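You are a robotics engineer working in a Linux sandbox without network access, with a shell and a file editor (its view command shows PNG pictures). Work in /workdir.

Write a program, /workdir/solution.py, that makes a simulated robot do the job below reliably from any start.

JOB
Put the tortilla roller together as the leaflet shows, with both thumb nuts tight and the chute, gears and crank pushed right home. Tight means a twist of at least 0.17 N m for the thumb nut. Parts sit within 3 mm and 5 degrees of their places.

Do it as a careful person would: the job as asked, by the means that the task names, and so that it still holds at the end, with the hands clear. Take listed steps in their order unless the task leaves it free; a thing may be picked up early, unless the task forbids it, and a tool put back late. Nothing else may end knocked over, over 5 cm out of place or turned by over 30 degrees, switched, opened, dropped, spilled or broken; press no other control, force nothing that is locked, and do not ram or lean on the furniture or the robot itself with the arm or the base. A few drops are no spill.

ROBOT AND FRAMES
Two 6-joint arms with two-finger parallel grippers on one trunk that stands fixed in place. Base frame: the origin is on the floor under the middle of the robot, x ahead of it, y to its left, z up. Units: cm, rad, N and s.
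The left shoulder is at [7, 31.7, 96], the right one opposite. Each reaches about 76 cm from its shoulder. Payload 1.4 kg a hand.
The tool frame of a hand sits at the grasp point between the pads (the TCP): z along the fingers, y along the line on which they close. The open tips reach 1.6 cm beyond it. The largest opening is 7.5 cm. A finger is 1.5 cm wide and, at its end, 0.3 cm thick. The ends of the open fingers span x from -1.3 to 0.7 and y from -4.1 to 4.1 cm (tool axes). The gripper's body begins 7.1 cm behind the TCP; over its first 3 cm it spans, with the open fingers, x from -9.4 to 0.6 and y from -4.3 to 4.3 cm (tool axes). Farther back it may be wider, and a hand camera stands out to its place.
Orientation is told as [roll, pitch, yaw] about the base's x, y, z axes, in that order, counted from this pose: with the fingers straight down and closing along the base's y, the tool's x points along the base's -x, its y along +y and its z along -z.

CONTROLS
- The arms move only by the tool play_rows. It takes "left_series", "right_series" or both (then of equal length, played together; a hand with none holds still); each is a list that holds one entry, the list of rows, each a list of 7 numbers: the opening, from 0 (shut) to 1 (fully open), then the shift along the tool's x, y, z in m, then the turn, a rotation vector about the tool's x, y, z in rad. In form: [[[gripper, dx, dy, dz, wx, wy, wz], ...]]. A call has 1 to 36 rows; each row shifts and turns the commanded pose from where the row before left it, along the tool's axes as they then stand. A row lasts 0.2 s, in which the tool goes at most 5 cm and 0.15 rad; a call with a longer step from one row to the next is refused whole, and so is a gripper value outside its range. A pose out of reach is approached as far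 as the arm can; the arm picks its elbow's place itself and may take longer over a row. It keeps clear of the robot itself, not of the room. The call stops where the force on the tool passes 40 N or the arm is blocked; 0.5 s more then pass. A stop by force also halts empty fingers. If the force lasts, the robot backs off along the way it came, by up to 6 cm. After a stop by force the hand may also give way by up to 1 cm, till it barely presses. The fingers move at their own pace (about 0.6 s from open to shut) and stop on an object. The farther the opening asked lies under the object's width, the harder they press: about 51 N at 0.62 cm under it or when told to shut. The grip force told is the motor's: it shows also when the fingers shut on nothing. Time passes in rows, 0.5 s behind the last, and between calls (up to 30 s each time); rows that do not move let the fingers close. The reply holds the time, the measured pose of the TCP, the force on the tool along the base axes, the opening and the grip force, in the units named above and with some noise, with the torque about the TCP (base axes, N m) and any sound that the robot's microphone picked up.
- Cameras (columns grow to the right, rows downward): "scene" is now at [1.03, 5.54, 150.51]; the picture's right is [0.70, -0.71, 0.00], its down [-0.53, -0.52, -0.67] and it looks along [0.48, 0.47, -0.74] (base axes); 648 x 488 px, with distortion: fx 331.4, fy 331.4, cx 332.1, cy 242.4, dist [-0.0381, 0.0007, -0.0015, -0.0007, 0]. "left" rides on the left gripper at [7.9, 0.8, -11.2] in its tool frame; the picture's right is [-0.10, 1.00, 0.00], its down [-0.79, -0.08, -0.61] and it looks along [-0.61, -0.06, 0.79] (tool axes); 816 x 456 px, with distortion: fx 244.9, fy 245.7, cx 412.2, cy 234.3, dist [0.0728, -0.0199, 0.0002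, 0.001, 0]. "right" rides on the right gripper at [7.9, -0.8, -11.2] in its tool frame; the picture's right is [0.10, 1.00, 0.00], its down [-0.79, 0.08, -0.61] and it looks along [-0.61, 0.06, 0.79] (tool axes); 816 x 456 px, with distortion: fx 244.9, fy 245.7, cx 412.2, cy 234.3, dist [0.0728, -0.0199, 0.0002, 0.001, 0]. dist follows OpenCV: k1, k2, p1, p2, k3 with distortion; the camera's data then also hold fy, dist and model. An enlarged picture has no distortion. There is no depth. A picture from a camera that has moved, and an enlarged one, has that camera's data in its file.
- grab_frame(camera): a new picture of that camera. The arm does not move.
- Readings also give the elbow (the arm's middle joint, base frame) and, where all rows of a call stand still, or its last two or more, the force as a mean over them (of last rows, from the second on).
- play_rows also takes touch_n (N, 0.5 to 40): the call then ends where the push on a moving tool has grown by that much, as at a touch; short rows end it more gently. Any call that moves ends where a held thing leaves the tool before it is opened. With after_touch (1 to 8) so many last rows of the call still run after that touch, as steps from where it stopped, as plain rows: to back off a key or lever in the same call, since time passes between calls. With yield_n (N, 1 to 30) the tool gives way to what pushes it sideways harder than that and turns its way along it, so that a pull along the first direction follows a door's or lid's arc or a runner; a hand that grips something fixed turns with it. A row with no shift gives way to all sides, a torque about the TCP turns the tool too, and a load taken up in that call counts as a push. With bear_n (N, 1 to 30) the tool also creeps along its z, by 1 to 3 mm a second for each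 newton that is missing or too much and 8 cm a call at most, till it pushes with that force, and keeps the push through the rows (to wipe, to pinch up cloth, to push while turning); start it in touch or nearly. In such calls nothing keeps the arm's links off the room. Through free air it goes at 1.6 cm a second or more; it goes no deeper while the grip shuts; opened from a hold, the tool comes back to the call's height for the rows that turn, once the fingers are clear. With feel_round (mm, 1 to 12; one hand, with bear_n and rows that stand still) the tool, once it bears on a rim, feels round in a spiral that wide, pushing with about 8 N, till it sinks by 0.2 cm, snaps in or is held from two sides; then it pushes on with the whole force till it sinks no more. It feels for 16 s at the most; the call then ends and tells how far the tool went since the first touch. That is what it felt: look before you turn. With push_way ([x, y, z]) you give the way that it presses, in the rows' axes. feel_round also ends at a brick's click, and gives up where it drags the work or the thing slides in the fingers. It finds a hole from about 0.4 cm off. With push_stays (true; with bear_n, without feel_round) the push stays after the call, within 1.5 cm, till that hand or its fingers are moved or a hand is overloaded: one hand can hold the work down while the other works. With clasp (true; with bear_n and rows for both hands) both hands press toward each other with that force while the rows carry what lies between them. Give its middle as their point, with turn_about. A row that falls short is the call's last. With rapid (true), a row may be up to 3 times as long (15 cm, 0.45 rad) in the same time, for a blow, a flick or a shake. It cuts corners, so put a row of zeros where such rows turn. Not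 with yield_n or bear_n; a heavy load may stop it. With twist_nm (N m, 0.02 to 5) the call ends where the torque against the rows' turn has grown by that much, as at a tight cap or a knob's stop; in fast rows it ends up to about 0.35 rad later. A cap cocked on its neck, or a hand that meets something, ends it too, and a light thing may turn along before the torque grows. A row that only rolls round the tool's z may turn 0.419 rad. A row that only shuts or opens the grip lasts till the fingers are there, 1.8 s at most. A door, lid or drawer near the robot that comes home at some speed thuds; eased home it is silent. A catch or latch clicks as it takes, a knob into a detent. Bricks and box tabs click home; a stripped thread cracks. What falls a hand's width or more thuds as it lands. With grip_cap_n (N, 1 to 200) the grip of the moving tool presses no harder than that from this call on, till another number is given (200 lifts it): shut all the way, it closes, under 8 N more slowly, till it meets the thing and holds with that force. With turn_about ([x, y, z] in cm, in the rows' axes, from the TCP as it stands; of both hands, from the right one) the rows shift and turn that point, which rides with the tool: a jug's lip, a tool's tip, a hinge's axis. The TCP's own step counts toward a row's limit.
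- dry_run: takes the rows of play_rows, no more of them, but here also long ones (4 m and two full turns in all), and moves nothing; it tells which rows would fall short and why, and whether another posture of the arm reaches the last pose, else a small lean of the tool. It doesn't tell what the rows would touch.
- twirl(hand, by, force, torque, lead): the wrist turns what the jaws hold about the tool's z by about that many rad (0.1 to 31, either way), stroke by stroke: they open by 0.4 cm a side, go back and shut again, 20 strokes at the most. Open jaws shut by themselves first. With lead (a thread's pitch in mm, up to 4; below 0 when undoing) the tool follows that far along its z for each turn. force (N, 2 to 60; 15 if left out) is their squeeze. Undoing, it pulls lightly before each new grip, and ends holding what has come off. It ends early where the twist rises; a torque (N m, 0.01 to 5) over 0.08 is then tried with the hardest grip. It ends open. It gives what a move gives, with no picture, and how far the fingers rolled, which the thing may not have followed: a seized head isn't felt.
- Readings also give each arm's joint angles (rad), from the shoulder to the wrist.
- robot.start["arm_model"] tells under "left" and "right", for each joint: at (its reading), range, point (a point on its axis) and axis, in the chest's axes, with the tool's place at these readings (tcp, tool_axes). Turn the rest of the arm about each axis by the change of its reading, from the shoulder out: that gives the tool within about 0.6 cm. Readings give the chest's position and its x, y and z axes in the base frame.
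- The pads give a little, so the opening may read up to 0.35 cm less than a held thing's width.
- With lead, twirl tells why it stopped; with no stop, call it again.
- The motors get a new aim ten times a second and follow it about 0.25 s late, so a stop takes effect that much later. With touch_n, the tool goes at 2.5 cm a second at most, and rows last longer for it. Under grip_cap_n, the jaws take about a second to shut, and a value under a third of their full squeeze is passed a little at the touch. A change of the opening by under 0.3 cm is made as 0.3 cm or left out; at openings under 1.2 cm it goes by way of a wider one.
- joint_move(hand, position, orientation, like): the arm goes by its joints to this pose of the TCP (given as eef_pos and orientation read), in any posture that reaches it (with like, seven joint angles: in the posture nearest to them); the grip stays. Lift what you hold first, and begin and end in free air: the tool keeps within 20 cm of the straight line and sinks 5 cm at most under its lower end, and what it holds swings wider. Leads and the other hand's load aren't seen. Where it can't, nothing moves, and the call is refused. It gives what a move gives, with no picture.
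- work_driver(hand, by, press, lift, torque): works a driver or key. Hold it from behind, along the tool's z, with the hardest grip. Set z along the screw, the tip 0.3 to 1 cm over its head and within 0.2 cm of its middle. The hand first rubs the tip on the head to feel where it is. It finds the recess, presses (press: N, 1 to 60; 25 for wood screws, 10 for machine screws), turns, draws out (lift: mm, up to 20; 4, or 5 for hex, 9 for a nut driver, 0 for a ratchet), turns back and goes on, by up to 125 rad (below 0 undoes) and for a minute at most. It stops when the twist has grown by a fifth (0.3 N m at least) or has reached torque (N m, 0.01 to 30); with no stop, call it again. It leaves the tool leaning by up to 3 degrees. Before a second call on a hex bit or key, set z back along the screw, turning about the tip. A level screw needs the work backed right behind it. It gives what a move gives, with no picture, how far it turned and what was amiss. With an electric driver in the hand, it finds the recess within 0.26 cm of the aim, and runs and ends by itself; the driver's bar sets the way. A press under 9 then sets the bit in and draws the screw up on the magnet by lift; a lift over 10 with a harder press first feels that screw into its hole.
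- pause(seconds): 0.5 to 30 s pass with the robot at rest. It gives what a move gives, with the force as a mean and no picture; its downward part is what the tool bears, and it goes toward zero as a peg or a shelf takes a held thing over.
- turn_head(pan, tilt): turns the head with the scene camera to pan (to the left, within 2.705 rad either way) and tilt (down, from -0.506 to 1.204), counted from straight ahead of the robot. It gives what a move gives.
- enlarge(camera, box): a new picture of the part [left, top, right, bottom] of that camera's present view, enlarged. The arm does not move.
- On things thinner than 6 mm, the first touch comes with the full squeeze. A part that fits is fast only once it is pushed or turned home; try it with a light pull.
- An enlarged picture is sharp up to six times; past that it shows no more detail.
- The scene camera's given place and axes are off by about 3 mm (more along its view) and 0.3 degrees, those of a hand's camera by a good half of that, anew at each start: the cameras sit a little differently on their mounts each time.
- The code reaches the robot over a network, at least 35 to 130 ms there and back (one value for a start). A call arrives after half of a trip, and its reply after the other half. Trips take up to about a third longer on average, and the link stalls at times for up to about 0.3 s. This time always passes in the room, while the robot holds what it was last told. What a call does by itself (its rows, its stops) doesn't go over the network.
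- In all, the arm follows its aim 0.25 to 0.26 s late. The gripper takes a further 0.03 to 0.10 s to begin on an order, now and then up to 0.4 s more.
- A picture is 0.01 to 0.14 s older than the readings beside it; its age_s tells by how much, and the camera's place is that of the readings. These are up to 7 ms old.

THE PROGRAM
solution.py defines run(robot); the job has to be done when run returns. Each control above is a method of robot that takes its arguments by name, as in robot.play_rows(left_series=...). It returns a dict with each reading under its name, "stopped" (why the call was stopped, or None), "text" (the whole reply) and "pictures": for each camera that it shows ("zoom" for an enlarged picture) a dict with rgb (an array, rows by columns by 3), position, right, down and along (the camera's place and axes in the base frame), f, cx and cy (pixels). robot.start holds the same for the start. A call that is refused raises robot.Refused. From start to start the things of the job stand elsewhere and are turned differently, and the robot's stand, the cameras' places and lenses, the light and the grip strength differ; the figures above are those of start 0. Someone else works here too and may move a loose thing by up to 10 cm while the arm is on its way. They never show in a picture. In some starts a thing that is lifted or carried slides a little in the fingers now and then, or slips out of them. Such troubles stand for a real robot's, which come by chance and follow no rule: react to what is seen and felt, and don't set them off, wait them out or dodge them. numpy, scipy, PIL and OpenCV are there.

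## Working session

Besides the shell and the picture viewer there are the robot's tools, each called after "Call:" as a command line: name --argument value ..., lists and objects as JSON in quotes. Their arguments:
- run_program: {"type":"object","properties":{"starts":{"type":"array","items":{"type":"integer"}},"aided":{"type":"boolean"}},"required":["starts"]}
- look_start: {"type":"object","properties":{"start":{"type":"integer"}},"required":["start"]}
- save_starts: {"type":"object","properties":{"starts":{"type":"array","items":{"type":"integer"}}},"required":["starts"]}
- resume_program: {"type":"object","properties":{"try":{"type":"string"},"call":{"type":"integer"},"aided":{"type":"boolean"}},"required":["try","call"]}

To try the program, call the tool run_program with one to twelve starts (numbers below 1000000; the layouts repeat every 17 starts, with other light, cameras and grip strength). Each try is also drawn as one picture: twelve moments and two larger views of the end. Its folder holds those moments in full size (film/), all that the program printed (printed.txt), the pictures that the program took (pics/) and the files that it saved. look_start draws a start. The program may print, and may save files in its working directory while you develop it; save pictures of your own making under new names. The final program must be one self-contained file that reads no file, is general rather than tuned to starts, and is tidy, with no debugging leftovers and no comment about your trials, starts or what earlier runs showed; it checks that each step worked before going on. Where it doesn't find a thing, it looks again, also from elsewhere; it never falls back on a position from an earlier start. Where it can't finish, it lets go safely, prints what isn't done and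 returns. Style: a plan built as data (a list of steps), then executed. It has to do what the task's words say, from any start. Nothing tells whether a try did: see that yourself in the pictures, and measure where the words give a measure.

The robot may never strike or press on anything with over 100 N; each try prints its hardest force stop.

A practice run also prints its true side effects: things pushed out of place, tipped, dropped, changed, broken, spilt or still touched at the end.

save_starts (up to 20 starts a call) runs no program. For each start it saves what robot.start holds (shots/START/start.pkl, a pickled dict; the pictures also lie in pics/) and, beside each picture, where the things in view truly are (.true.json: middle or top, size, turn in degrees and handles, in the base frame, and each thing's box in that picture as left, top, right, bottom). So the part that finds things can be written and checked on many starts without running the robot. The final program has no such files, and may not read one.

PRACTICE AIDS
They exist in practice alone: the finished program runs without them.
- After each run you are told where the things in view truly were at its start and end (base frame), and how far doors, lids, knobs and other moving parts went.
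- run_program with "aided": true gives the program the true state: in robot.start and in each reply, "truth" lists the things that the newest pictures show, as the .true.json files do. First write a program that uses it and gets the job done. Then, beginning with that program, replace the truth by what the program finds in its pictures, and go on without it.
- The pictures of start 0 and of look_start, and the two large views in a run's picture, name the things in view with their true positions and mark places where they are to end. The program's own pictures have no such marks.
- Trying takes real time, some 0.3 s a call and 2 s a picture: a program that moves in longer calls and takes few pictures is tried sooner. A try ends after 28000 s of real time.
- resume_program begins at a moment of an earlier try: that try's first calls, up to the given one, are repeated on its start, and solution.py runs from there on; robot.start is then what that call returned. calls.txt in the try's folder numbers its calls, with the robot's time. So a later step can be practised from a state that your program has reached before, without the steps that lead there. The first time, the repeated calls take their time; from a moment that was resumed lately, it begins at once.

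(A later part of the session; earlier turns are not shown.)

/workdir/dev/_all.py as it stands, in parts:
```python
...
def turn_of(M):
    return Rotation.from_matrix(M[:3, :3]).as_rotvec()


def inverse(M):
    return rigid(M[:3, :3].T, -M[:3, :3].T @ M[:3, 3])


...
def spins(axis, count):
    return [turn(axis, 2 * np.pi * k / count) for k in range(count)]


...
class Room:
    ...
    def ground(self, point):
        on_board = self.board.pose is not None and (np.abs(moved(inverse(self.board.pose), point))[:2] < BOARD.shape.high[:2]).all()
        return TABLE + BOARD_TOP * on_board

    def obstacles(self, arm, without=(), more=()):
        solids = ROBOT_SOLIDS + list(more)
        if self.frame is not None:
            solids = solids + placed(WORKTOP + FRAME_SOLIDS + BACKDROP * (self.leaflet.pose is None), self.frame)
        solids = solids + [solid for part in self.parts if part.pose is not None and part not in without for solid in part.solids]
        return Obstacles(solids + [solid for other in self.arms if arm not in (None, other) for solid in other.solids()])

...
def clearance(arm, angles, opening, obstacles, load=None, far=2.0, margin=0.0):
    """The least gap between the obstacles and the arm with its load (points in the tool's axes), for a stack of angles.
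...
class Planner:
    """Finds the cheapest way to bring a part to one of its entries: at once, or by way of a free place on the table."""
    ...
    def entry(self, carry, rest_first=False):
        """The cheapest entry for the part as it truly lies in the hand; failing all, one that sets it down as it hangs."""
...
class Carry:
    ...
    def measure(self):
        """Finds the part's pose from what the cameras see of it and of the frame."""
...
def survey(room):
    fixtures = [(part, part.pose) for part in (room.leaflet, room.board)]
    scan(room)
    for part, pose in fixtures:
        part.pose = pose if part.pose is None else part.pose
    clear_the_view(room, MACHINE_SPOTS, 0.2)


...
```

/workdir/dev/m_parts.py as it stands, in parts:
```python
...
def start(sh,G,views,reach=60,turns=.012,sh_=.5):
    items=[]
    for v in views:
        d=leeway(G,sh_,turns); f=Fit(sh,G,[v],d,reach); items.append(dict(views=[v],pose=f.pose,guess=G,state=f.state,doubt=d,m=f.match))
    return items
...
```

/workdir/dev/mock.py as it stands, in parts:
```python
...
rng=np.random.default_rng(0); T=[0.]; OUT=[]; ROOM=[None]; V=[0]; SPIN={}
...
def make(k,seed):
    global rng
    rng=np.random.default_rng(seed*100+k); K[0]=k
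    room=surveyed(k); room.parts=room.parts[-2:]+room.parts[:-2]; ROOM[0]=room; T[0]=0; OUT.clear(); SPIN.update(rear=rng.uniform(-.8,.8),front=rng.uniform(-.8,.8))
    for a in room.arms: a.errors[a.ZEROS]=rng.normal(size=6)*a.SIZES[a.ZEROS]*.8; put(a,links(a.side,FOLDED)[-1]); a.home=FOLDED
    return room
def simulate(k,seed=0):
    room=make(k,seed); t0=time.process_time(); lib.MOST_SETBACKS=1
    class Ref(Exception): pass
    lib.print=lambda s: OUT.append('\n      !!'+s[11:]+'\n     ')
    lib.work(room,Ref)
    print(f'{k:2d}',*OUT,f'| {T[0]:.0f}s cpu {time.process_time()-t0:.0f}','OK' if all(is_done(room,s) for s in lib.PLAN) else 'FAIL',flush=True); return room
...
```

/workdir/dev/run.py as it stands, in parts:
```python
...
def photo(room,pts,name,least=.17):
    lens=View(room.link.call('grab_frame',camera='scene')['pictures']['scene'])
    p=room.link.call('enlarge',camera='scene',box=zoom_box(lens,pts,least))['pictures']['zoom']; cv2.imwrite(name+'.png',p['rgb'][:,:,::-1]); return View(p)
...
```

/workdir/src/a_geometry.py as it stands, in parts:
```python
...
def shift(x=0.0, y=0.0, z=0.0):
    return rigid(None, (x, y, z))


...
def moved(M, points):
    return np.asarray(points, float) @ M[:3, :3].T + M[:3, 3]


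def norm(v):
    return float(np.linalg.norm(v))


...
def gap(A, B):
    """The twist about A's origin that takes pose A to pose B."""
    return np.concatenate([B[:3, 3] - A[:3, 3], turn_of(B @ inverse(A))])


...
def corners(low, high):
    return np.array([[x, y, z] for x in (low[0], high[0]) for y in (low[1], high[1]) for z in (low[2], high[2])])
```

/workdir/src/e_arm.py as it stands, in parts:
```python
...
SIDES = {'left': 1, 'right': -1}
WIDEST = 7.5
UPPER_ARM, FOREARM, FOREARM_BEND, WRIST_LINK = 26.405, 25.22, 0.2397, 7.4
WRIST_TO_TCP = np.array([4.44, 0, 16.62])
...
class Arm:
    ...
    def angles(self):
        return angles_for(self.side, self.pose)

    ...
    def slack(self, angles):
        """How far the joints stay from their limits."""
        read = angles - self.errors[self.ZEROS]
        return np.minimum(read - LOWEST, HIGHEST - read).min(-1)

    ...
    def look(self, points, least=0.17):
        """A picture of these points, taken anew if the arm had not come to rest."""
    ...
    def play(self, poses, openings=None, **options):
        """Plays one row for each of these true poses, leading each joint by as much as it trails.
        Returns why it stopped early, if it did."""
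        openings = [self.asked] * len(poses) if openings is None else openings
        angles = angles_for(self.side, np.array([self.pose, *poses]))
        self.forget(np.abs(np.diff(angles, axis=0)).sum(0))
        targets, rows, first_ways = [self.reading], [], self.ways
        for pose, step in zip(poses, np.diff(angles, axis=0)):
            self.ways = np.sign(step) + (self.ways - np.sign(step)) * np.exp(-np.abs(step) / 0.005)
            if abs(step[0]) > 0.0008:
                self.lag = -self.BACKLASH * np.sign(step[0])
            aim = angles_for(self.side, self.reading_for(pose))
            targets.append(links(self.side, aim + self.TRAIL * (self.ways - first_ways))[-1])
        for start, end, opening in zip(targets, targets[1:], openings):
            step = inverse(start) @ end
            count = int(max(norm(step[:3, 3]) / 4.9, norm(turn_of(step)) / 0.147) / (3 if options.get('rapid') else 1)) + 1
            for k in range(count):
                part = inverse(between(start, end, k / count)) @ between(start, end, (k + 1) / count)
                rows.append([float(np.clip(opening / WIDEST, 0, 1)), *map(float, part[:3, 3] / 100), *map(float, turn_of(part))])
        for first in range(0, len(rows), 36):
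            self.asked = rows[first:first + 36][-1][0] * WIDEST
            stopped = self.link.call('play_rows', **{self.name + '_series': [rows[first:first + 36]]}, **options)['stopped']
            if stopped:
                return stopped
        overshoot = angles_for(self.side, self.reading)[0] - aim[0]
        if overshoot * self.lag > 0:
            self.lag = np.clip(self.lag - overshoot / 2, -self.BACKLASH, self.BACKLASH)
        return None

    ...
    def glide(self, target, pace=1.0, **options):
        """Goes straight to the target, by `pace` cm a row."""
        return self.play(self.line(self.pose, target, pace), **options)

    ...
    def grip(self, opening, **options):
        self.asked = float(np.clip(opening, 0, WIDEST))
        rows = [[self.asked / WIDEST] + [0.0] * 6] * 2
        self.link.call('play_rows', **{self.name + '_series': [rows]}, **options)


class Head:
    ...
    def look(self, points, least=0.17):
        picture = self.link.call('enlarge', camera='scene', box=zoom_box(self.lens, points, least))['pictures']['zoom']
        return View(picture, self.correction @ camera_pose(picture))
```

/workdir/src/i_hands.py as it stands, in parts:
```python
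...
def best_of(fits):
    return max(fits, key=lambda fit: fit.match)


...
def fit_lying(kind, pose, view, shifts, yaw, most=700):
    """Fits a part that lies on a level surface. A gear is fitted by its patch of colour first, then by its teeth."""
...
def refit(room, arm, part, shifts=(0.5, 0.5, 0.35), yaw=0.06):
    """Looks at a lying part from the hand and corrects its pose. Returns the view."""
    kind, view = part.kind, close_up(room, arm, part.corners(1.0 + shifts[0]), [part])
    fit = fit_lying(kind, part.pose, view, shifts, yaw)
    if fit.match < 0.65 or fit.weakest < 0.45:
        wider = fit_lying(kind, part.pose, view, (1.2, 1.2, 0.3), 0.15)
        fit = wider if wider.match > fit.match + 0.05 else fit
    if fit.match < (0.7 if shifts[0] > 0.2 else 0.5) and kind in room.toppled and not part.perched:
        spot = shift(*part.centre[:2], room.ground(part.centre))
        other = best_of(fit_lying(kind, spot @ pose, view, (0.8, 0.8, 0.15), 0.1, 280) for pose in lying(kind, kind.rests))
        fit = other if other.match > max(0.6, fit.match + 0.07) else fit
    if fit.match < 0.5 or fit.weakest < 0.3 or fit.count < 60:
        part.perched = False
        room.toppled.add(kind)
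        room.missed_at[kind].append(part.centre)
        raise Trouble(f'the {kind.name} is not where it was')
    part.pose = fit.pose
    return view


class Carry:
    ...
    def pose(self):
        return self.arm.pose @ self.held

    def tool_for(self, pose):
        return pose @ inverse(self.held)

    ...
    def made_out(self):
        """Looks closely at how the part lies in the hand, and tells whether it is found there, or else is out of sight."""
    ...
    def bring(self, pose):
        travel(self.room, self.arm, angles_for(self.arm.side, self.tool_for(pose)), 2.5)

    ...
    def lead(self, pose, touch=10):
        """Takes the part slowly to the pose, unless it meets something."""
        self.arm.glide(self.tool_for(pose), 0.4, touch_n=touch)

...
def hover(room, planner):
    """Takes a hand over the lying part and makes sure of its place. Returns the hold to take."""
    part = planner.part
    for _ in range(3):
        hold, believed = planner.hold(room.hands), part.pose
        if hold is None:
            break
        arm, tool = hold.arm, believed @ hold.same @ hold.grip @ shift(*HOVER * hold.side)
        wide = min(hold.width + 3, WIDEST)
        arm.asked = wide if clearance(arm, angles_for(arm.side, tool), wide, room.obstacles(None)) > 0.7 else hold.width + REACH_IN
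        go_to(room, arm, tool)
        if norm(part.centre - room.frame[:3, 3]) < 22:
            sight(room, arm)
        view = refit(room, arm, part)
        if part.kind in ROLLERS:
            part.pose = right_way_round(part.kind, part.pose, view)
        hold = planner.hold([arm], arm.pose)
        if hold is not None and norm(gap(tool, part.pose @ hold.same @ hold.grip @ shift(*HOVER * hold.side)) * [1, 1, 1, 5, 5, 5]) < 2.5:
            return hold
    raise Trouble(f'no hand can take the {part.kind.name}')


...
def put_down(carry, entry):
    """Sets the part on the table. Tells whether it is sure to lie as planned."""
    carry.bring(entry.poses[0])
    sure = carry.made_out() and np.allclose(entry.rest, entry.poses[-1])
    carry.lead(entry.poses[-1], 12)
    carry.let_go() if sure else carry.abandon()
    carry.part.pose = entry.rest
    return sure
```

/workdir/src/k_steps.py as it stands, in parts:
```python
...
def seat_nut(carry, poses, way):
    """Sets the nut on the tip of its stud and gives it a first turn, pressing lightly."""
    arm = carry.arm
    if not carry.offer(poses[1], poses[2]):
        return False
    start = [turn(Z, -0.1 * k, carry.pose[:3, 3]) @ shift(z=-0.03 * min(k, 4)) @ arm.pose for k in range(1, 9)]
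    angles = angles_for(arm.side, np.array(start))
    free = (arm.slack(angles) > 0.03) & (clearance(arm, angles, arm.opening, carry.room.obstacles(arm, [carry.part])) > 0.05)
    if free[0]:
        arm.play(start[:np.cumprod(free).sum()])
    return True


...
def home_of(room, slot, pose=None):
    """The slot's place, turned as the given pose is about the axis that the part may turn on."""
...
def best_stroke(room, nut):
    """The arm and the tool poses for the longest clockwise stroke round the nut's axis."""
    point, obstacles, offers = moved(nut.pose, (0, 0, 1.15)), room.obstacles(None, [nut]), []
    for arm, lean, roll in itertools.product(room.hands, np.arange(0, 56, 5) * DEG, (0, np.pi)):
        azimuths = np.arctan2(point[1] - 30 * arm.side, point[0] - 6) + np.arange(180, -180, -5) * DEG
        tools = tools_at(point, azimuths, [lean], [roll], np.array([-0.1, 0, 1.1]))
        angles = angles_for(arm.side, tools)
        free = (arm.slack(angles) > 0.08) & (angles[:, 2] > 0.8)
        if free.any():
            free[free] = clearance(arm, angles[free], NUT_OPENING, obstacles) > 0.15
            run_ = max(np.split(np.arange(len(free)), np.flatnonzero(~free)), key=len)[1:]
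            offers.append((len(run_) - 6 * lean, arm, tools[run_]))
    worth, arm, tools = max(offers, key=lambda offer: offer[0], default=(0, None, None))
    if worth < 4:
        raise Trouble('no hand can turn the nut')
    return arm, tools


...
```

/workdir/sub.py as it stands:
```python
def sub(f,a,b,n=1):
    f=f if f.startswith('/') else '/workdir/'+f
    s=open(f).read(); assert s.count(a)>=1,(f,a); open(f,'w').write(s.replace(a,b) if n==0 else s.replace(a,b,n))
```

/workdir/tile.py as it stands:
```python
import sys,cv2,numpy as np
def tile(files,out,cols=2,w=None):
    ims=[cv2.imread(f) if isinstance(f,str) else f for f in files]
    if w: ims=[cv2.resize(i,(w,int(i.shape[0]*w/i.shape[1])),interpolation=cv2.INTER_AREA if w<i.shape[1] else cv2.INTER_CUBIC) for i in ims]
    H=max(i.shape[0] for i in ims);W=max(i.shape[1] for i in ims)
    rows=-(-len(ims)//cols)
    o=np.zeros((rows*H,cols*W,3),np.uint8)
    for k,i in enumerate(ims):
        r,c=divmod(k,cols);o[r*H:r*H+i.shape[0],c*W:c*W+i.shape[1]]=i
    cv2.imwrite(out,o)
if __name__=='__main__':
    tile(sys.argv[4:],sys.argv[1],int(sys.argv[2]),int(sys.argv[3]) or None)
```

```bash
cd /workdir; sed -n '372,400p' runs/047_start10/calls.txt | cut -c1-260; ls runs/047_start10/ runs/047_start10/film; grep -n "NOTE" runs/047_start10/log.txt | tail -5 | cut -c1-250
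```

```text
372 533.7 s play_rows
373 533.7 s enlarge
374 534.7 s play_rows
375 534.8 s enlarge
376 535.8 s play_rows
377 537.5 s play_rows
378 537.5 s enlarge
379 538.5 s play_rows
380 538.5 s enlarge
381 539.5 s play_rows
382 539.6 s enlarge
383 540.6 s play_rows
384 542.8 s play_rows
385 542.9 s enlarge
386 543.9 s play_rows
387 543.9 s enlarge
388 544.9 s play_rows
389 545.0 s enlarge
390 546.0 s play_rows
391 548.0 s play_rows
392 549.0 s play_rows
393 551.0 s play_rows
394 555.9 s play_rows
395 555.9 s enlarge
396 560.3 s play_rows
397 560.4 s enlarge
398 561.4 s play_rows
399 561.5 s enlarge
400 562.4 s play_rows
runs/047_start10/:
calls.txt
end.png
film
film.png
fits
log.txt
map12.jpg
map417.jpg
map425.jpg
map430.jpg
map435.jpg
map449.jpg
map462.jpg
map466.jpg
map480.jpg
map489.jpg
map497.jpg
map500.jpg
map503.jpg
map517.jpg
map530.jpg
map534.jpg
map548.jpg
pics
printed.txt
snap_0.0.pkl
snap_155.1.pkl
snap_177.0.pkl
snap_214.8.pkl
snap_246.6.pkl
snap_286.1.pkl
snap_32.7.pkl
snap_340.0.pkl
snap_374.2.pkl
snap_502.5.pkl
snap_566.8.pkl
snap_673.6.pkl
snap_772.8.pkl
snap_79.5.pkl
snap_8.2.pkl
solution.py
times.pkl

runs/047_start10/film:
00_0s.png
01_40s.png
02_67s.png
03_118s.png
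04_150s.png
05_197s.png
06_247s.png
07_308s.png
08_389s.png
09_540s.png
10_668s.png
11_773s.png
```

```bash
cd /workdir; cat > dev/t_nut.py <<'E'
arm=room.arms[1]; R_=room.link.readings
def shot(n):
    P(n,{k[6:]:R_[k] for k in R_ if k.startswith('right_') and 'elbow' not in k},R(arm.pose))
    pts=moved(room.frame,corners((5,-3,11),(11,3,16)))
    v=arm.look(pts); cv2.imwrite(f'h{n}.png',v.rgb[:,:,::-1]); photo(room,pts,f's{n}',.12)
P(R_['text'])
shot(0); arm.grip(3.0); shot(1)
for k in range(2,4): arm.glide(arm.pose@shift(z=-.8),.6); shot(k)
E
python - <<'E'
from sub import sub
sub('src/i_hands.py','''        wider = fit_lying(kind, part.pose, view, (1.2, 1.2, 0.3), 0.15)
        fit = wider if wider.match > fit.match + 0.05 else fit
''','''        around = (fit_lying(kind, shift(*M[:3, 0]) @ part.pose, view, (0.5, 0.5, 0.2), 0.08) for M in spins(Z, 6))
        wider = best_of([fit_lying(kind, part.pose, view, (1.2, 1.2, 0.3), 0.15), *around])
        fit = wider if wider.match > fit.match + 0.05 else fit
''')
sub('src/i_hands.py','''    carry.bring(entry.poses[0])
    sure = carry.made_out() and np.allclose(entry.rest, entry.poses[-1])
    carry.lead(entry.poses[-1], 12)
''','''    pose, planned = entry.poses[-1], carry.tool_for(entry.poses[-1])
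    carry.bring(entry.poses[0])
    sure = carry.made_out() and np.allclose(entry.rest, pose) and norm(gap(planned, carry.tool_for(pose))[3:]) < 0.12
    carry.arm.glide(carry.tool_for(pose) if sure else planned, 0.4, touch_n=12)
''')
sub('src/i_hands.py','''    part = planner.part
    for _ in range(3):
        hold, believed = planner.hold(room.hands), part.pose
''','''    part = planner.part
    for tries in range(4):
        hold, believed = part.pose is not None and planner.hold(room.hands), part.pose
''')
sub('src/i_hands.py','''        if hold is None:
            break
        arm, tool = hold.arm''','''        if not hold:
            break
        arm, tool = hold.arm''')
sub('src/i_hands.py','''        view = refit(room, arm, part)
        if part.kind in ROLLERS:
''','''        view = refit(room, arm, part)
        if not tries and room.ground(part.centre) > TABLE and norm(gap(believed, part.pose)[:2]) > 1.6:
            survey(room)
            continue
        if part.kind in ROLLERS:
''')
E
echo '{"setbacks":2,"verb":1,"cap":2000,"test":"t_nut.py"}' > dev/opt.json; grep -n "def gap" -A6 src/a_geometry.py
```

```text
68:def gap(A, B):
69-    """The twist about A's origin that takes pose A to pose B."""
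70-    return np.concatenate([B[:3, 3] - A[:3, 3], turn_of(B @ inverse(A))])
71-
72-
73-def between(A, B, share):
74-    return nudge(gap(A, B) * share, A[:3, 3]) @ A
```

Call:
resume_program --try "047_start10" --call 391

```text
start 10: the program ran to its end; ended at 558 s after 18 calls; force stops 0; side effects: none; picture: runs/048_start10/film.png
truly, at the start (base frame, cm): tortilla chute middle [57.5, -11.4, 76.9], turned -79.0 degrees; plain roller middle [69.9, 33.0, 76.0], turned -102.0 degrees; forming roller middle [44.8, 36.7, 76.8], turned -80.0 degrees; bearing bar middle [32.3, -1.8, 75.0], turned 171.0 degrees; bearing bar middle [38.1, -3.6, 75.0], turned 170.0 degrees; roller gear middle [37.1, 36.8, 76.8], turned -90.0 degrees; roller gear middle [38.0, 32.2, 76.8], turned -80.0 degrees; roller crank middle [40.8, -20.4, 75.1], turned -61.0 degrees; dough hopper middle [57.9, -28.5, 77.9], turned 87.0 degrees; thumb nut middle [36.5, 14.5, 74.8], turned 12.0 degrees; thumb nut middle [37.5, 4.4, 74.8], turned 103.0 degrees; drying board middle [44.5, 36.8, 74.7], turned -80.0 degrees
truly, at the end (base frame, cm): tortilla chute middle [53.5, 7.8, 78.1], turned -90.0 degrees; plain roller middle [56.6, 8.3, 83.5], turned -90.0 degrees; forming roller middle [52.4, 7.8, 83.5], turned -90.0 degrees; bearing bar middle [54.5, 0.1, 85.2], turned -92.0 degrees; bearing bar middle [54.5, 15.8, 85.2], turned -90.0 degrees; roller gear middle [37.2, 36.8, 76.8], turned -90.0 degrees; roller gear middle [38.0, 32.2, 76.8], turned -80.0 degrees; roller crank middle [40.8, -20.4, 75.1], turned -61.0 degrees; dough hopper middle [57.9, -28.5, 77.9], turned 87.0 degrees; thumb nut middle [54.5, 15.8, 87.0], turned 40.0 degrees; thumb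 nut middle [54.5, 0.2, 87.6], turned -9.0 degrees; drying board middle [44.5, 36.8, 74.7], turned -80.0 degrees
time 548.0 /workdir/runs/047_start10/snap_566.8.pkl
resumed from /workdir/runs/047_start10/snap_566.8.pkl
== end (call 423, t=552, real 410)
undone 9
```

```bash
cd /workdir; d=runs/048_start10; grep -v "^   call" $d/log.txt | cut -c1-420 | head -30; python tile.py pics/v.png 4 500 $d/h0.png $d/h1.png $d/h2.png $d/h3.png $d/s0.png $d/s1.png $d/s2.png $d/s3.png
```

```text
time: 548.0
left_eef_pos: [19.23, 38.51, 102.39]
left_orientation: [-0.044, -0.221, 0.663]
left_wrist_force: [0.8, 0.5, 0.1]
left_wrist_torque: [-0.01, 0.0, 0.0]
left_opening: 3.38
left_gripper_force: 0.0
left_joint angles: [-0.62, -0.452, 0.0, 1.981, 1.389, 1.538, 0.042]
left_elbow: [-1.83, 24.51, 119.71]
right_eef_pos: [54.09, -0.42, 87.74]
right_orientation: [-0.068, -0.653, -0.328]
right_wrist_force: [1.7, 1.3, 0.6]
right_wrist_torque: [-0.02, 0.06, 0.05]
right_opening: 2.27
right_gripper_force: 51.5
right_joint angles: [0.66, 1.143, 0.0, 0.522, 1.14, 2.145, 0.911]
right_elbow: [26.63, -14.0, 106.88]
right joints allow a turn about the tool's z of: [1.047, -0.175]
chest position: [-0.0, 0.0, 96.01]
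chest axes: [[1.0, 0.0, 0.0], [0.0, 1.0, 0.0], [0.0, 0.0, 1.0]]
head pan, tilt: [0.131, 0.96]
0 {'eef_pos': [54.09, -0.42, 87.74], 'orientation': [-0.068, -0.653, -0.328], 'wrist_force': [1.7, 1.3, 0.6], 'wrist_torque': [-0.02, 0.06, 0.05], 'opening': 2.27, 'gripper_force': 51.5, 'joint angles': [0.66, 1.143, 0.0, 0.522, 1.14, 2.145, 0.911], 'mean force': [-0.29, 0.15, 0.2]} [ 8.02 -0.95 14.43] [-83.4 117.9  27.7]
1 {'eef_pos': [54.5, -0.21, 88.28], 'orientation': [-0.043, -0.675, -0.347], 'wrist_force': [-0.7, -0.7, 0.0], 'wrist_torque': [-0.01, -0.03, 0.01], 'opening': 2.98, 'gripper_force': 0.1, 'joint angles': [0.661, 1.133, 0.0, 0.531, 1.115, 2.154, 0.915], 'mean force': [-0.88, -1.07, 0.78]} [ 7.82 -0.55 15.  ] [-82.3 117.7  29.6]
2 {'eef_pos': [54.0, -0.13, 88.81], 'orientation': [-0.04, -0.674, -0.349], 'wrist_force': [2.8, 1.9, 0.8], 'wrist_torque': [0.01, -0.02, 0.01], 'opening': 2.98, 'gripper_force': 0.0, 'joint angles': [0.667, 1.101, 0.0, 0.571, 1.11, 2.155, 0.922], 'mean force': [-0.88, -1.07, 0.78]} [ 7.67 -1.08 15.52] [-82.4 117.8  29.8]
3 {'eef_pos': [53.41, 0.11, 89.39], 'orientation': [-0.04, -0.67, -0.348], 'wrist_force': [1.7, 1.2, 0.0], 'wrist_torque': [0.06, -0.04, 0.06], 'opening': 2.98, 'gripper_force': 0.1, 'joint angles': [0.677, 1.084, 0.0, 0.579, 1.127, 2.155, 0.93], 'mean force': [-0.88, -1.07, 0.78]} [ 7.46 -1.65 16.09] [-82.5 118.   29.7]
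== end (call 423, t=552, real 410)
{'enlarge': 8, 'n_enlarge': 9, 'grab_frame': 4, 'n_grab_frame': 5, 'play_rows': 5, 'n_play_rows': 4} cpu 2
```

View /workdir/pics/v.png

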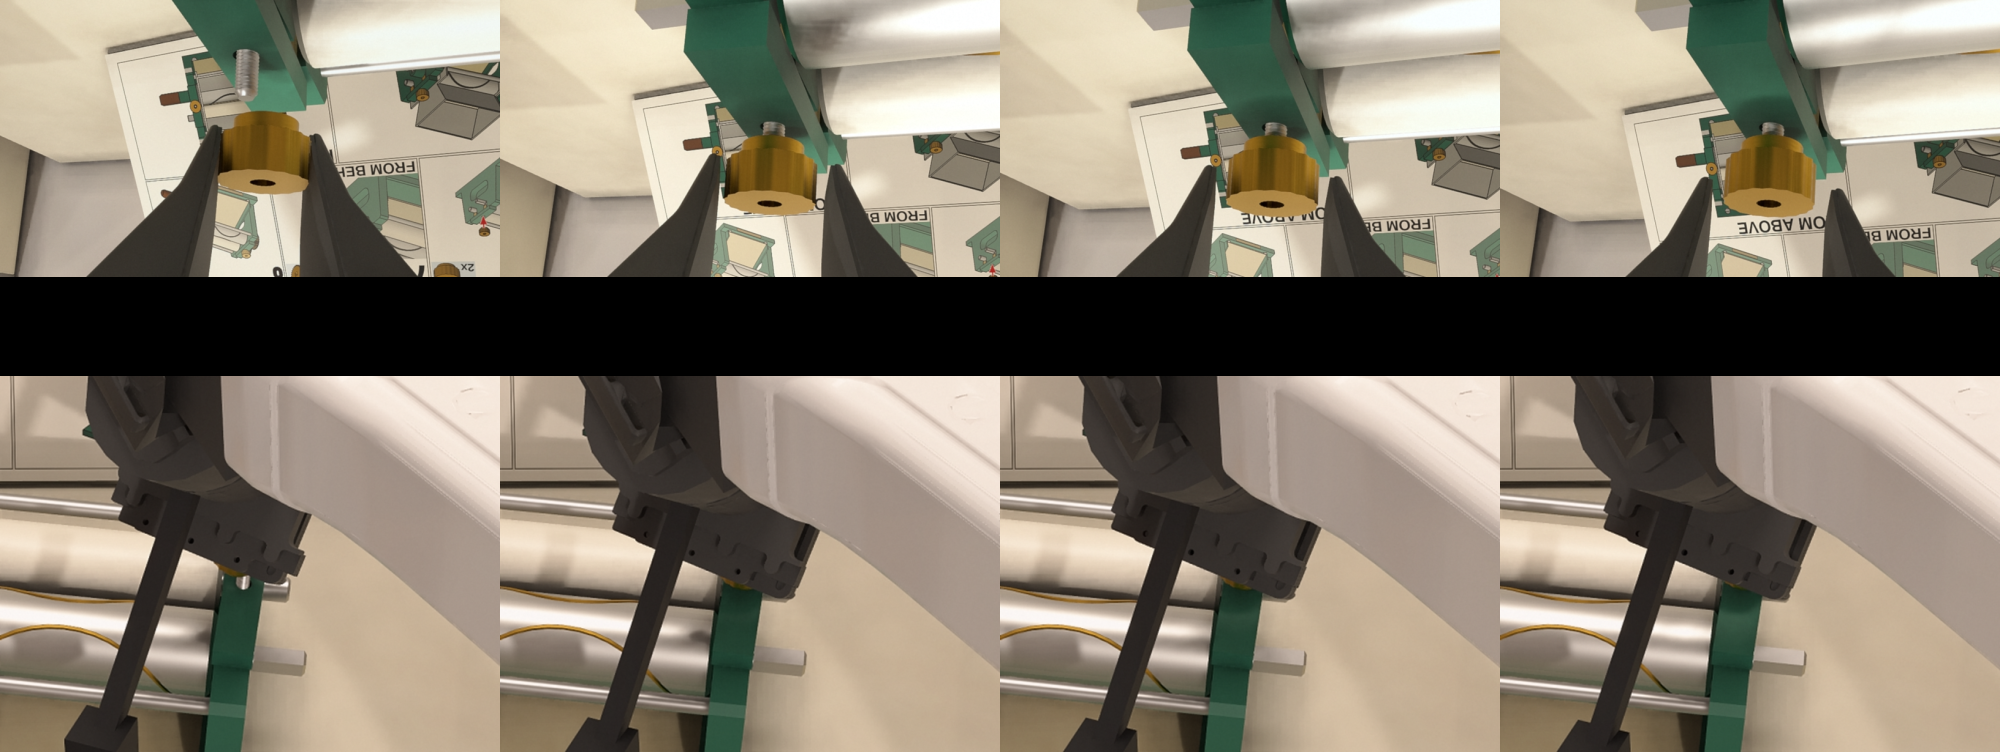

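```bash
cd /workdir; python - <<'E'
from sub import sub
sub('src/e_arm.py','''        for start, end, opening in zip(targets, targets[1:], openings):
            step = inverse(start) @ end
            count = int(max(norm(step[:3, 3]) / 4.9, norm(turn_of(step)) / 0.147) / (3 if options.get('rapid') else 1)) + 1
''','''        for start, end, opening, elbows in zip(targets, targets[1:], openings, zip(angles[:, 2], angles[1:, 2])):
            step = inverse(start) @ end
            count = int(max(norm(step[:3, 3]) / 4.9, norm(turn_of(step)) / 0.147) / (3 if options.get('rapid') else 1)) + 1
            count = max(count, int(np.ptp(np.minimum(elbows, STRETCHED)) / 0.06) + 1)
''')
sub('src/e_arm.py','''        """Plays one row for each of these true poses, leading each joint by as much as it trails.
        Returns why it stopped early, if it did."""''','''        """Plays a row for each of these true poses, or more where the arm is stretched, leading each joint by as much
        as it trails. Returns why it stopped early, if it did."""''')
sub('src/e_arm.py',"WIDEST = 7.5\n","WIDEST, STRETCHED = 7.5, 0.8\n")
sub('src/k_steps.py',"(angles[:, 2] > 0.8)","(angles[:, 2] > STRETCHED)")
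sub('src/k_steps.py','''    free = (arm.slack(angles) > 0.03) & (clearance(arm, angles, arm.opening, carry.room.obstacles(arm, [carry.part])) > 0.05)
    if free[0]:
        arm.play(start[:np.cumprod(free).sum()])
    return True
''','''    gaps = clearance(arm, angles, arm.opening, carry.room.obstacles(arm, [carry.part]))
    free = (arm.slack(angles) > 0.08) & (angles[:, 2] > STRETCHED) & (gaps > 0.05)
    if free[0]:
        arm.play(start[:np.cumprod(free).sum()])
        carry.measure()
    return norm(gap(poses[2], carry.pose)[:3]) < 0.5
''')
sub('dev/mock.py',"SPIN.update(rear=rng.uniform(-.8,.8),front=rng.uniform(-.8,.8))","SPIN.update(rear=rng.uniform(-.8,.8),front=float(os.environ.get('SQ',rng.uniform(-.8,.8))))")
E
cat > dev/x19.py <<'E'
from mock import *
import mock
lib.PLAN[:]=[s for s in lib.PLAN if s.slot is RIGHT_SQUARE or s.action is calibrate_arms]
_m=mock.make
def mk(k,seed):
    room=_m(k,seed)
    for s in (BASE,REAR,FRONT,LEFT_WALL,RIGHT_WALL,LEFT_STUD,RIGHT_STUD,REAR_SQUARE,FRONT_SQUARE):
        p=next(p for p in room.parts if p.kind is s.kind and p.slot is None); p.slot=s.name; p.pose=home_of(room,s)
    return room
mock.make=mk
_e=Planner.entry
def e(self,carry,rest_first=False):
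    r=_e(self,carry,rest_first); T=inverse(self.room.frame)@carry.tool_for(r.poses[-1]); Q=inverse(self.room.frame)@r.poses[-1]
    OUT.append(f'arm={-Q[1:3,2].round(1)} z={T[:3,2].round(1)} y={T[:3,1].round(1)} g={inverse(carry.held)[:3,3].round(1)}'); return r
Planner.entry=e
for k in map(int,sys.argv[1:]): mock.simulate(k,0)
E
cd dev; export OMP_NUM_THREADS=1; SQ=0.0 python x19.py 0 1 3 4 7 8 12 13 > /tmp/a1 2>&1 & SQ=-0.3 python x19.py 0 1 3 4 7 8 12 13 > /tmp/a2 2>&1; wait; cat /tmp/a1 /tmp/a2
```

```text
 0 cr:r6 arm=[0. 1.] z=[-0.6  0.8 -0. ] y=[-0. -0. -1.] g=[2.7 0.6 0. ] | 73s cpu 2 OK
 1 cr:r7 arm=[0. 1.] z=[-0.  1. -0.] y=[-0. -0. -1.] g=[ 3.4  0.9 -6.6] | 71s cpu 2 OK
 3 cr:r8 arm=[-0.5 -0. ] z=[-0.3  0.5 -0.8] y=[-0.9 -0.5  0. ] g=[ 2.7  0.6 -6.6] > cr:l6 arm=[0. 1.] z=[0. 1. 0.] y=[-0. -0.  1.] g=[1.8 1.1 0. ] | 102s cpu 4 OK
 4 cr:r7 arm=[0. 1.] z=[0. 1. 0.] y=[ 0.  0. -1.] g=[ 3.4  0.9 -6.6] | 72s cpu 2 OK
 7 cr:r9 arm=[0. 1.] z=[0.5 0.9 0. ] y=[ 0. -0.  1.] g=[ 2.4  0.5 -6.6] | 72s cpu 2 OK
 8 cr:l7 arm=[0. 1.] z=[0.3 0.9 0. ] y=[ 0. -0.  1.] g=[ 2.8  0.6 -6.6] | 76s cpu 2 OK
12 cr:r6 arm=[0. 1.] z=[-0.2  1.   0. ] y=[-0.  0. -1.] g=[ 3.6  0.9 -6.6] | 75s cpu 2 OK
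13 cr:r15 arm=[ 0.9 -0. ] z=[ 0.  0. -1.] y=[-0.9  0.5  0. ] g=[ 0.7  0.6 -2.1] > cr:l6 arm=[0. 1.] z=[ 0.  1. -0.] y=[-0.  0.  1.] g=[1.9 1.  0. ] [route slow 10s] | 98s cpu 14 OK
 0 cr:l5 arm=[0.3 1. ] z=[-0.   1.  -0.3] y=[-1. -0.  0.] g=[ 0.7  0.7 -3.1] | 75s cpu 2 OK
 1 cr:r5 arm=[0.3 1. ] z=[-0.   1.  -0.3] y=[-1.  0.  0.] g=[ 0.7  0.8 -3.1] | 68s cpu 2 OK
 3 cr:r5 arm=[0.3 1. ] z=[-0.   1.  -0.3] y=[-1. -0.  0.] g=[ 0.7  0.7 -3.4] | 65s cpu 2 OK
 4 cr:r5 arm=[0.3 1. ] z=[ 0.   1.  -0.3] y=[-1.  0. -0.] g=[ 0.7  0.8 -3.2] | 70s cpu 1 OK
 7 cr:r5 arm=[0.3 1. ] z=[-0.   0.9 -0.3] y=[-1.  0.  0.] g=[ 0.7  0.7 -2.9] | 67s cpu 2 OK
 8 cr:r6 arm=[0.3 1. ] z=[-0.6  0.7 -0.2] y=[-0.  -0.3 -1. ] g=[ 2.6  0.5 -0. ] | 70s cpu 2 OK
12 cr:r5 arm=[0.3 1. ] z=[ 0.   1.  -0.3] y=[-1.  0.  0.] g=[ 0.7  0.8 -3.1] | 74s cpu 1 OK
13 cr:r5 arm=[0.3 1. ] z=[-0.   1.  -0.3] y=[-1. -0. -0.] g=[ 0.7  0.6 -3.1] | 67s cpu 2 OK
```

```bash
cd /workdir; ls; wc -l src/*.py; cat dev/opt.json; cat mk.sh; cat solution.py | head -30; cat dev/full.py
```

```text
dev
fits.sh
log.sh
mk.sh
mock.sh
montage.py
pics
runs
shots
solution.py
src
start0
sub.py
tile.py
truths.py
    82 src/a_geometry.py
   173 src/b_shape.py
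   214 src/c_models.py
   230 src/d_vision.py
   298 src/e_arm.py
   141 src/f_room.py
   247 src/g_plan.py
   361 src/i_hands.py
   269 src/j_find.py
   401 src/k_steps.py
    96 src/z_main.py
  2512 total
{"setbacks":2,"verb":1,"cap":2000,"test":"t_nut.py"}
#!/bin/bash
# make a stub solution.py that runs dev/$1.py
cat > /workdir/solution.py <<F
import sys
sys.dont_write_bytecode=True
sys.path.insert(0,'/workdir/dev')
from $1 import run
F
import sys
sys.dont_write_bytecode=True
sys.path.insert(0,'/workdir/dev')
from full import run
"""the whole plan with logs and snapshots"""
from run import *
import json
OPT=json.load(open('/workdir/dev/opt.json'))
_print=print
def P(*a): _print(*a,flush=True)
def snapshot(room,tag):
    link=room.link; robot=link.robot; link.robot=None; room.calls=CALLS[0]
    pics=link.readings.pop('pictures',None)
    for o in (*room.arms,room.head):
        o.lens.slopes,o.lens.paints={}, {}
    View.__getstate__=_viewstate
    pickle.dump(room,open(f"snap_{link.readings['time']:.1f}.pkl",'wb')); link.robot=robot; del View.__getstate__
    P(f"== {tag} (call {CALLS[0]}, t={link.readings['time']:.0f}, real {time.time()-T0:.0f})")
def _red(self): return (_kind,(self.name,))
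def _kind(name): return next(k for k in vars(lib).values() if isinstance(k,Kind) and k.name==name)
Kind.__reduce__=_red
def _viewstate(self):
    d=dict(self.__dict__); d.update(smooth=None,tones=None,rgb=None,slopes={},paints={},blocked_by=[]); return d
def wrap_fn(owner,name,after=None,before=None):
    f=getattr(owner,name)
    def g(*a,**k):
        if before: before(*a,**k)
        r=f(*a,**k)
        if after: after(r,*a,**k)
        return r
    setattr(owner,name,g)
ROOM=[None]
def patch(room):
    for p in room.parts: p.__dict__.setdefault('perched',False)
    for k,v in dict(toppled=set(),missed_at=collections.defaultdict(list),poor_holds=[]).items(): room.__dict__.setdefault(k,v)
    for a in room.arms: a.__dict__.setdefault('eye',np.array([7.9,.8*a.side,-11.2]))
def R(M): return rel(ROOM[0],M)
wrap_fn(lib,'attempt',before=lambda room,step,failed: snapshot(room,step.title+(' AFTER SETBACK' if failed else '')))
wrap_fn(lib,'gauge',after=lambda r,room,slot: P(f' gauge {slot.name} {r:.2f}'))
wrap_fn(lib,'read_square',after=lambda r,*a: P(f' square {wrap(r,np.pi/2)/DEG:.1f}'))
wrap_fn(lib,'end_match',after=lambda r,*a: P(f'   ends {r:.2f}'))
wrap_fn(lib,'look_for',after=lambda r,room,view,kinds,l: cv2.imwrite(f'map{CALLS[0]}.jpg',draw(view.unbounded(),room.sights(),most=500)) if kinds[0] is NUT else 0)
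wrap_fn(lib,'survey',after=lambda r,room: 0)
def _hold(h,pl,arms,near=None):
    if h is None: P(' hold NONE'); return
    T=inverse(pl.room.frame)@pl.part.pose@h.same@h.grip; P(f' hold {pl.kind.name} {h.arm.name} cost={h.cost:.1f} w={h.width:.1f} p={T[:3,3].round(1)} z={T[:3,2].round(2)} y={T[:3,1].round(2)}')
wrap_fn(Planner,'hold',after=_hold)
def _entry(e,pl,c,rest_first=False):
    if e is None: P(' entry NONE'); return
    T=inverse(pl.room.frame)@c.tool_for(e.poses[-1]); P(f' entry final={e.rest is None} cost={e.cost:.1f} p={T[:3,3].round(1)} z={T[:3,2].round(2)} y={T[:3,1].round(2)}')
wrap_fn(Planner,'entry',after=_entry)
wrap_fn(Carry,'measure',after=lambda r,c: P(f'  at {R(c.pose)}',r))
wrap_fn(Carry,'lead',after=lambda r,c,*a: P(f'  led {R(c.pose)} f={c.arm.force}'))
wrap_fn(Carry,'let_go',before=lambda c: P(f'  let go {R(c.pose)}'))
wrap_fn(Arm,'grip',after=lambda r,a,o,**k: P(f'  grip {a.opening}') if o==0 else 0)
T0=time.time()
_c=Link.call
def capped(self,control,**a):
    if self.readings['time']>OPT.get('cap',1900): raise RuntimeError('time cap')
    return _c(self,control,**a)
Link.call=capped
def run(robot):
    VERB[0]=OPT.get('verb',0)
    if robot.start['time']>0.5:
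        k=os.path.basename(os.getcwd()).split('_')[1]
        f=min(sorted(glob.glob(f"/workdir/runs/*_{k}/snap_*.pkl"))[::-1],key=lambda f:abs(float(f.split('_')[-1][:-4])-robot.start['time']))
        room=pickle.load(open(f,'rb')); P('time',robot.start['time'],f)
        room.link.robot=robot; room.link.readings.update(robot.start); CALLS[0]=room.calls; P('resumed from',f)
    else: room=Room(Link(robot))
    ROOM[0]=room
    patch(room)
    if OPT.get('exec'): exec(OPT['exec'])
    if 'until' in OPT: del lib.PLAN[OPT['until']:]
    lib.MOST_SETBACKS=OPT.get('setbacks',4)
    out=sys.stdout; sys.stdout=open('log.txt','w')
    try:
        exec(open('/workdir/dev/'+OPT['test']).read(),dict(globals(),room=room)) if OPT.get('test') else lib.work(room,robot.Refused)
        snapshot(room,'end'); free_the_hands(room)
        photo(room,moved(room.frame,FRAME_BOX*1.5),'end')
    except Exception: traceback.print_exc(file=sys.stdout)
    P({k:round(v) for k,v in SPENT.items()},'cpu',round(time.process_time()))
    pickle.dump(TIMES,open('times.pkl','wb'))
    sys.stdout.close(); sys.stdout=out
    L=open('log.txt').read().split('\n')
    print(*[l[:200] for l in L if l.startswith(('Setback','Traceback')) or 'rror' in l],*[l for l in L if l.startswith('==')][-1:],f'undone {sum(not is_done(room,s) for s in lib.PLAN)}',sep='\n')
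```

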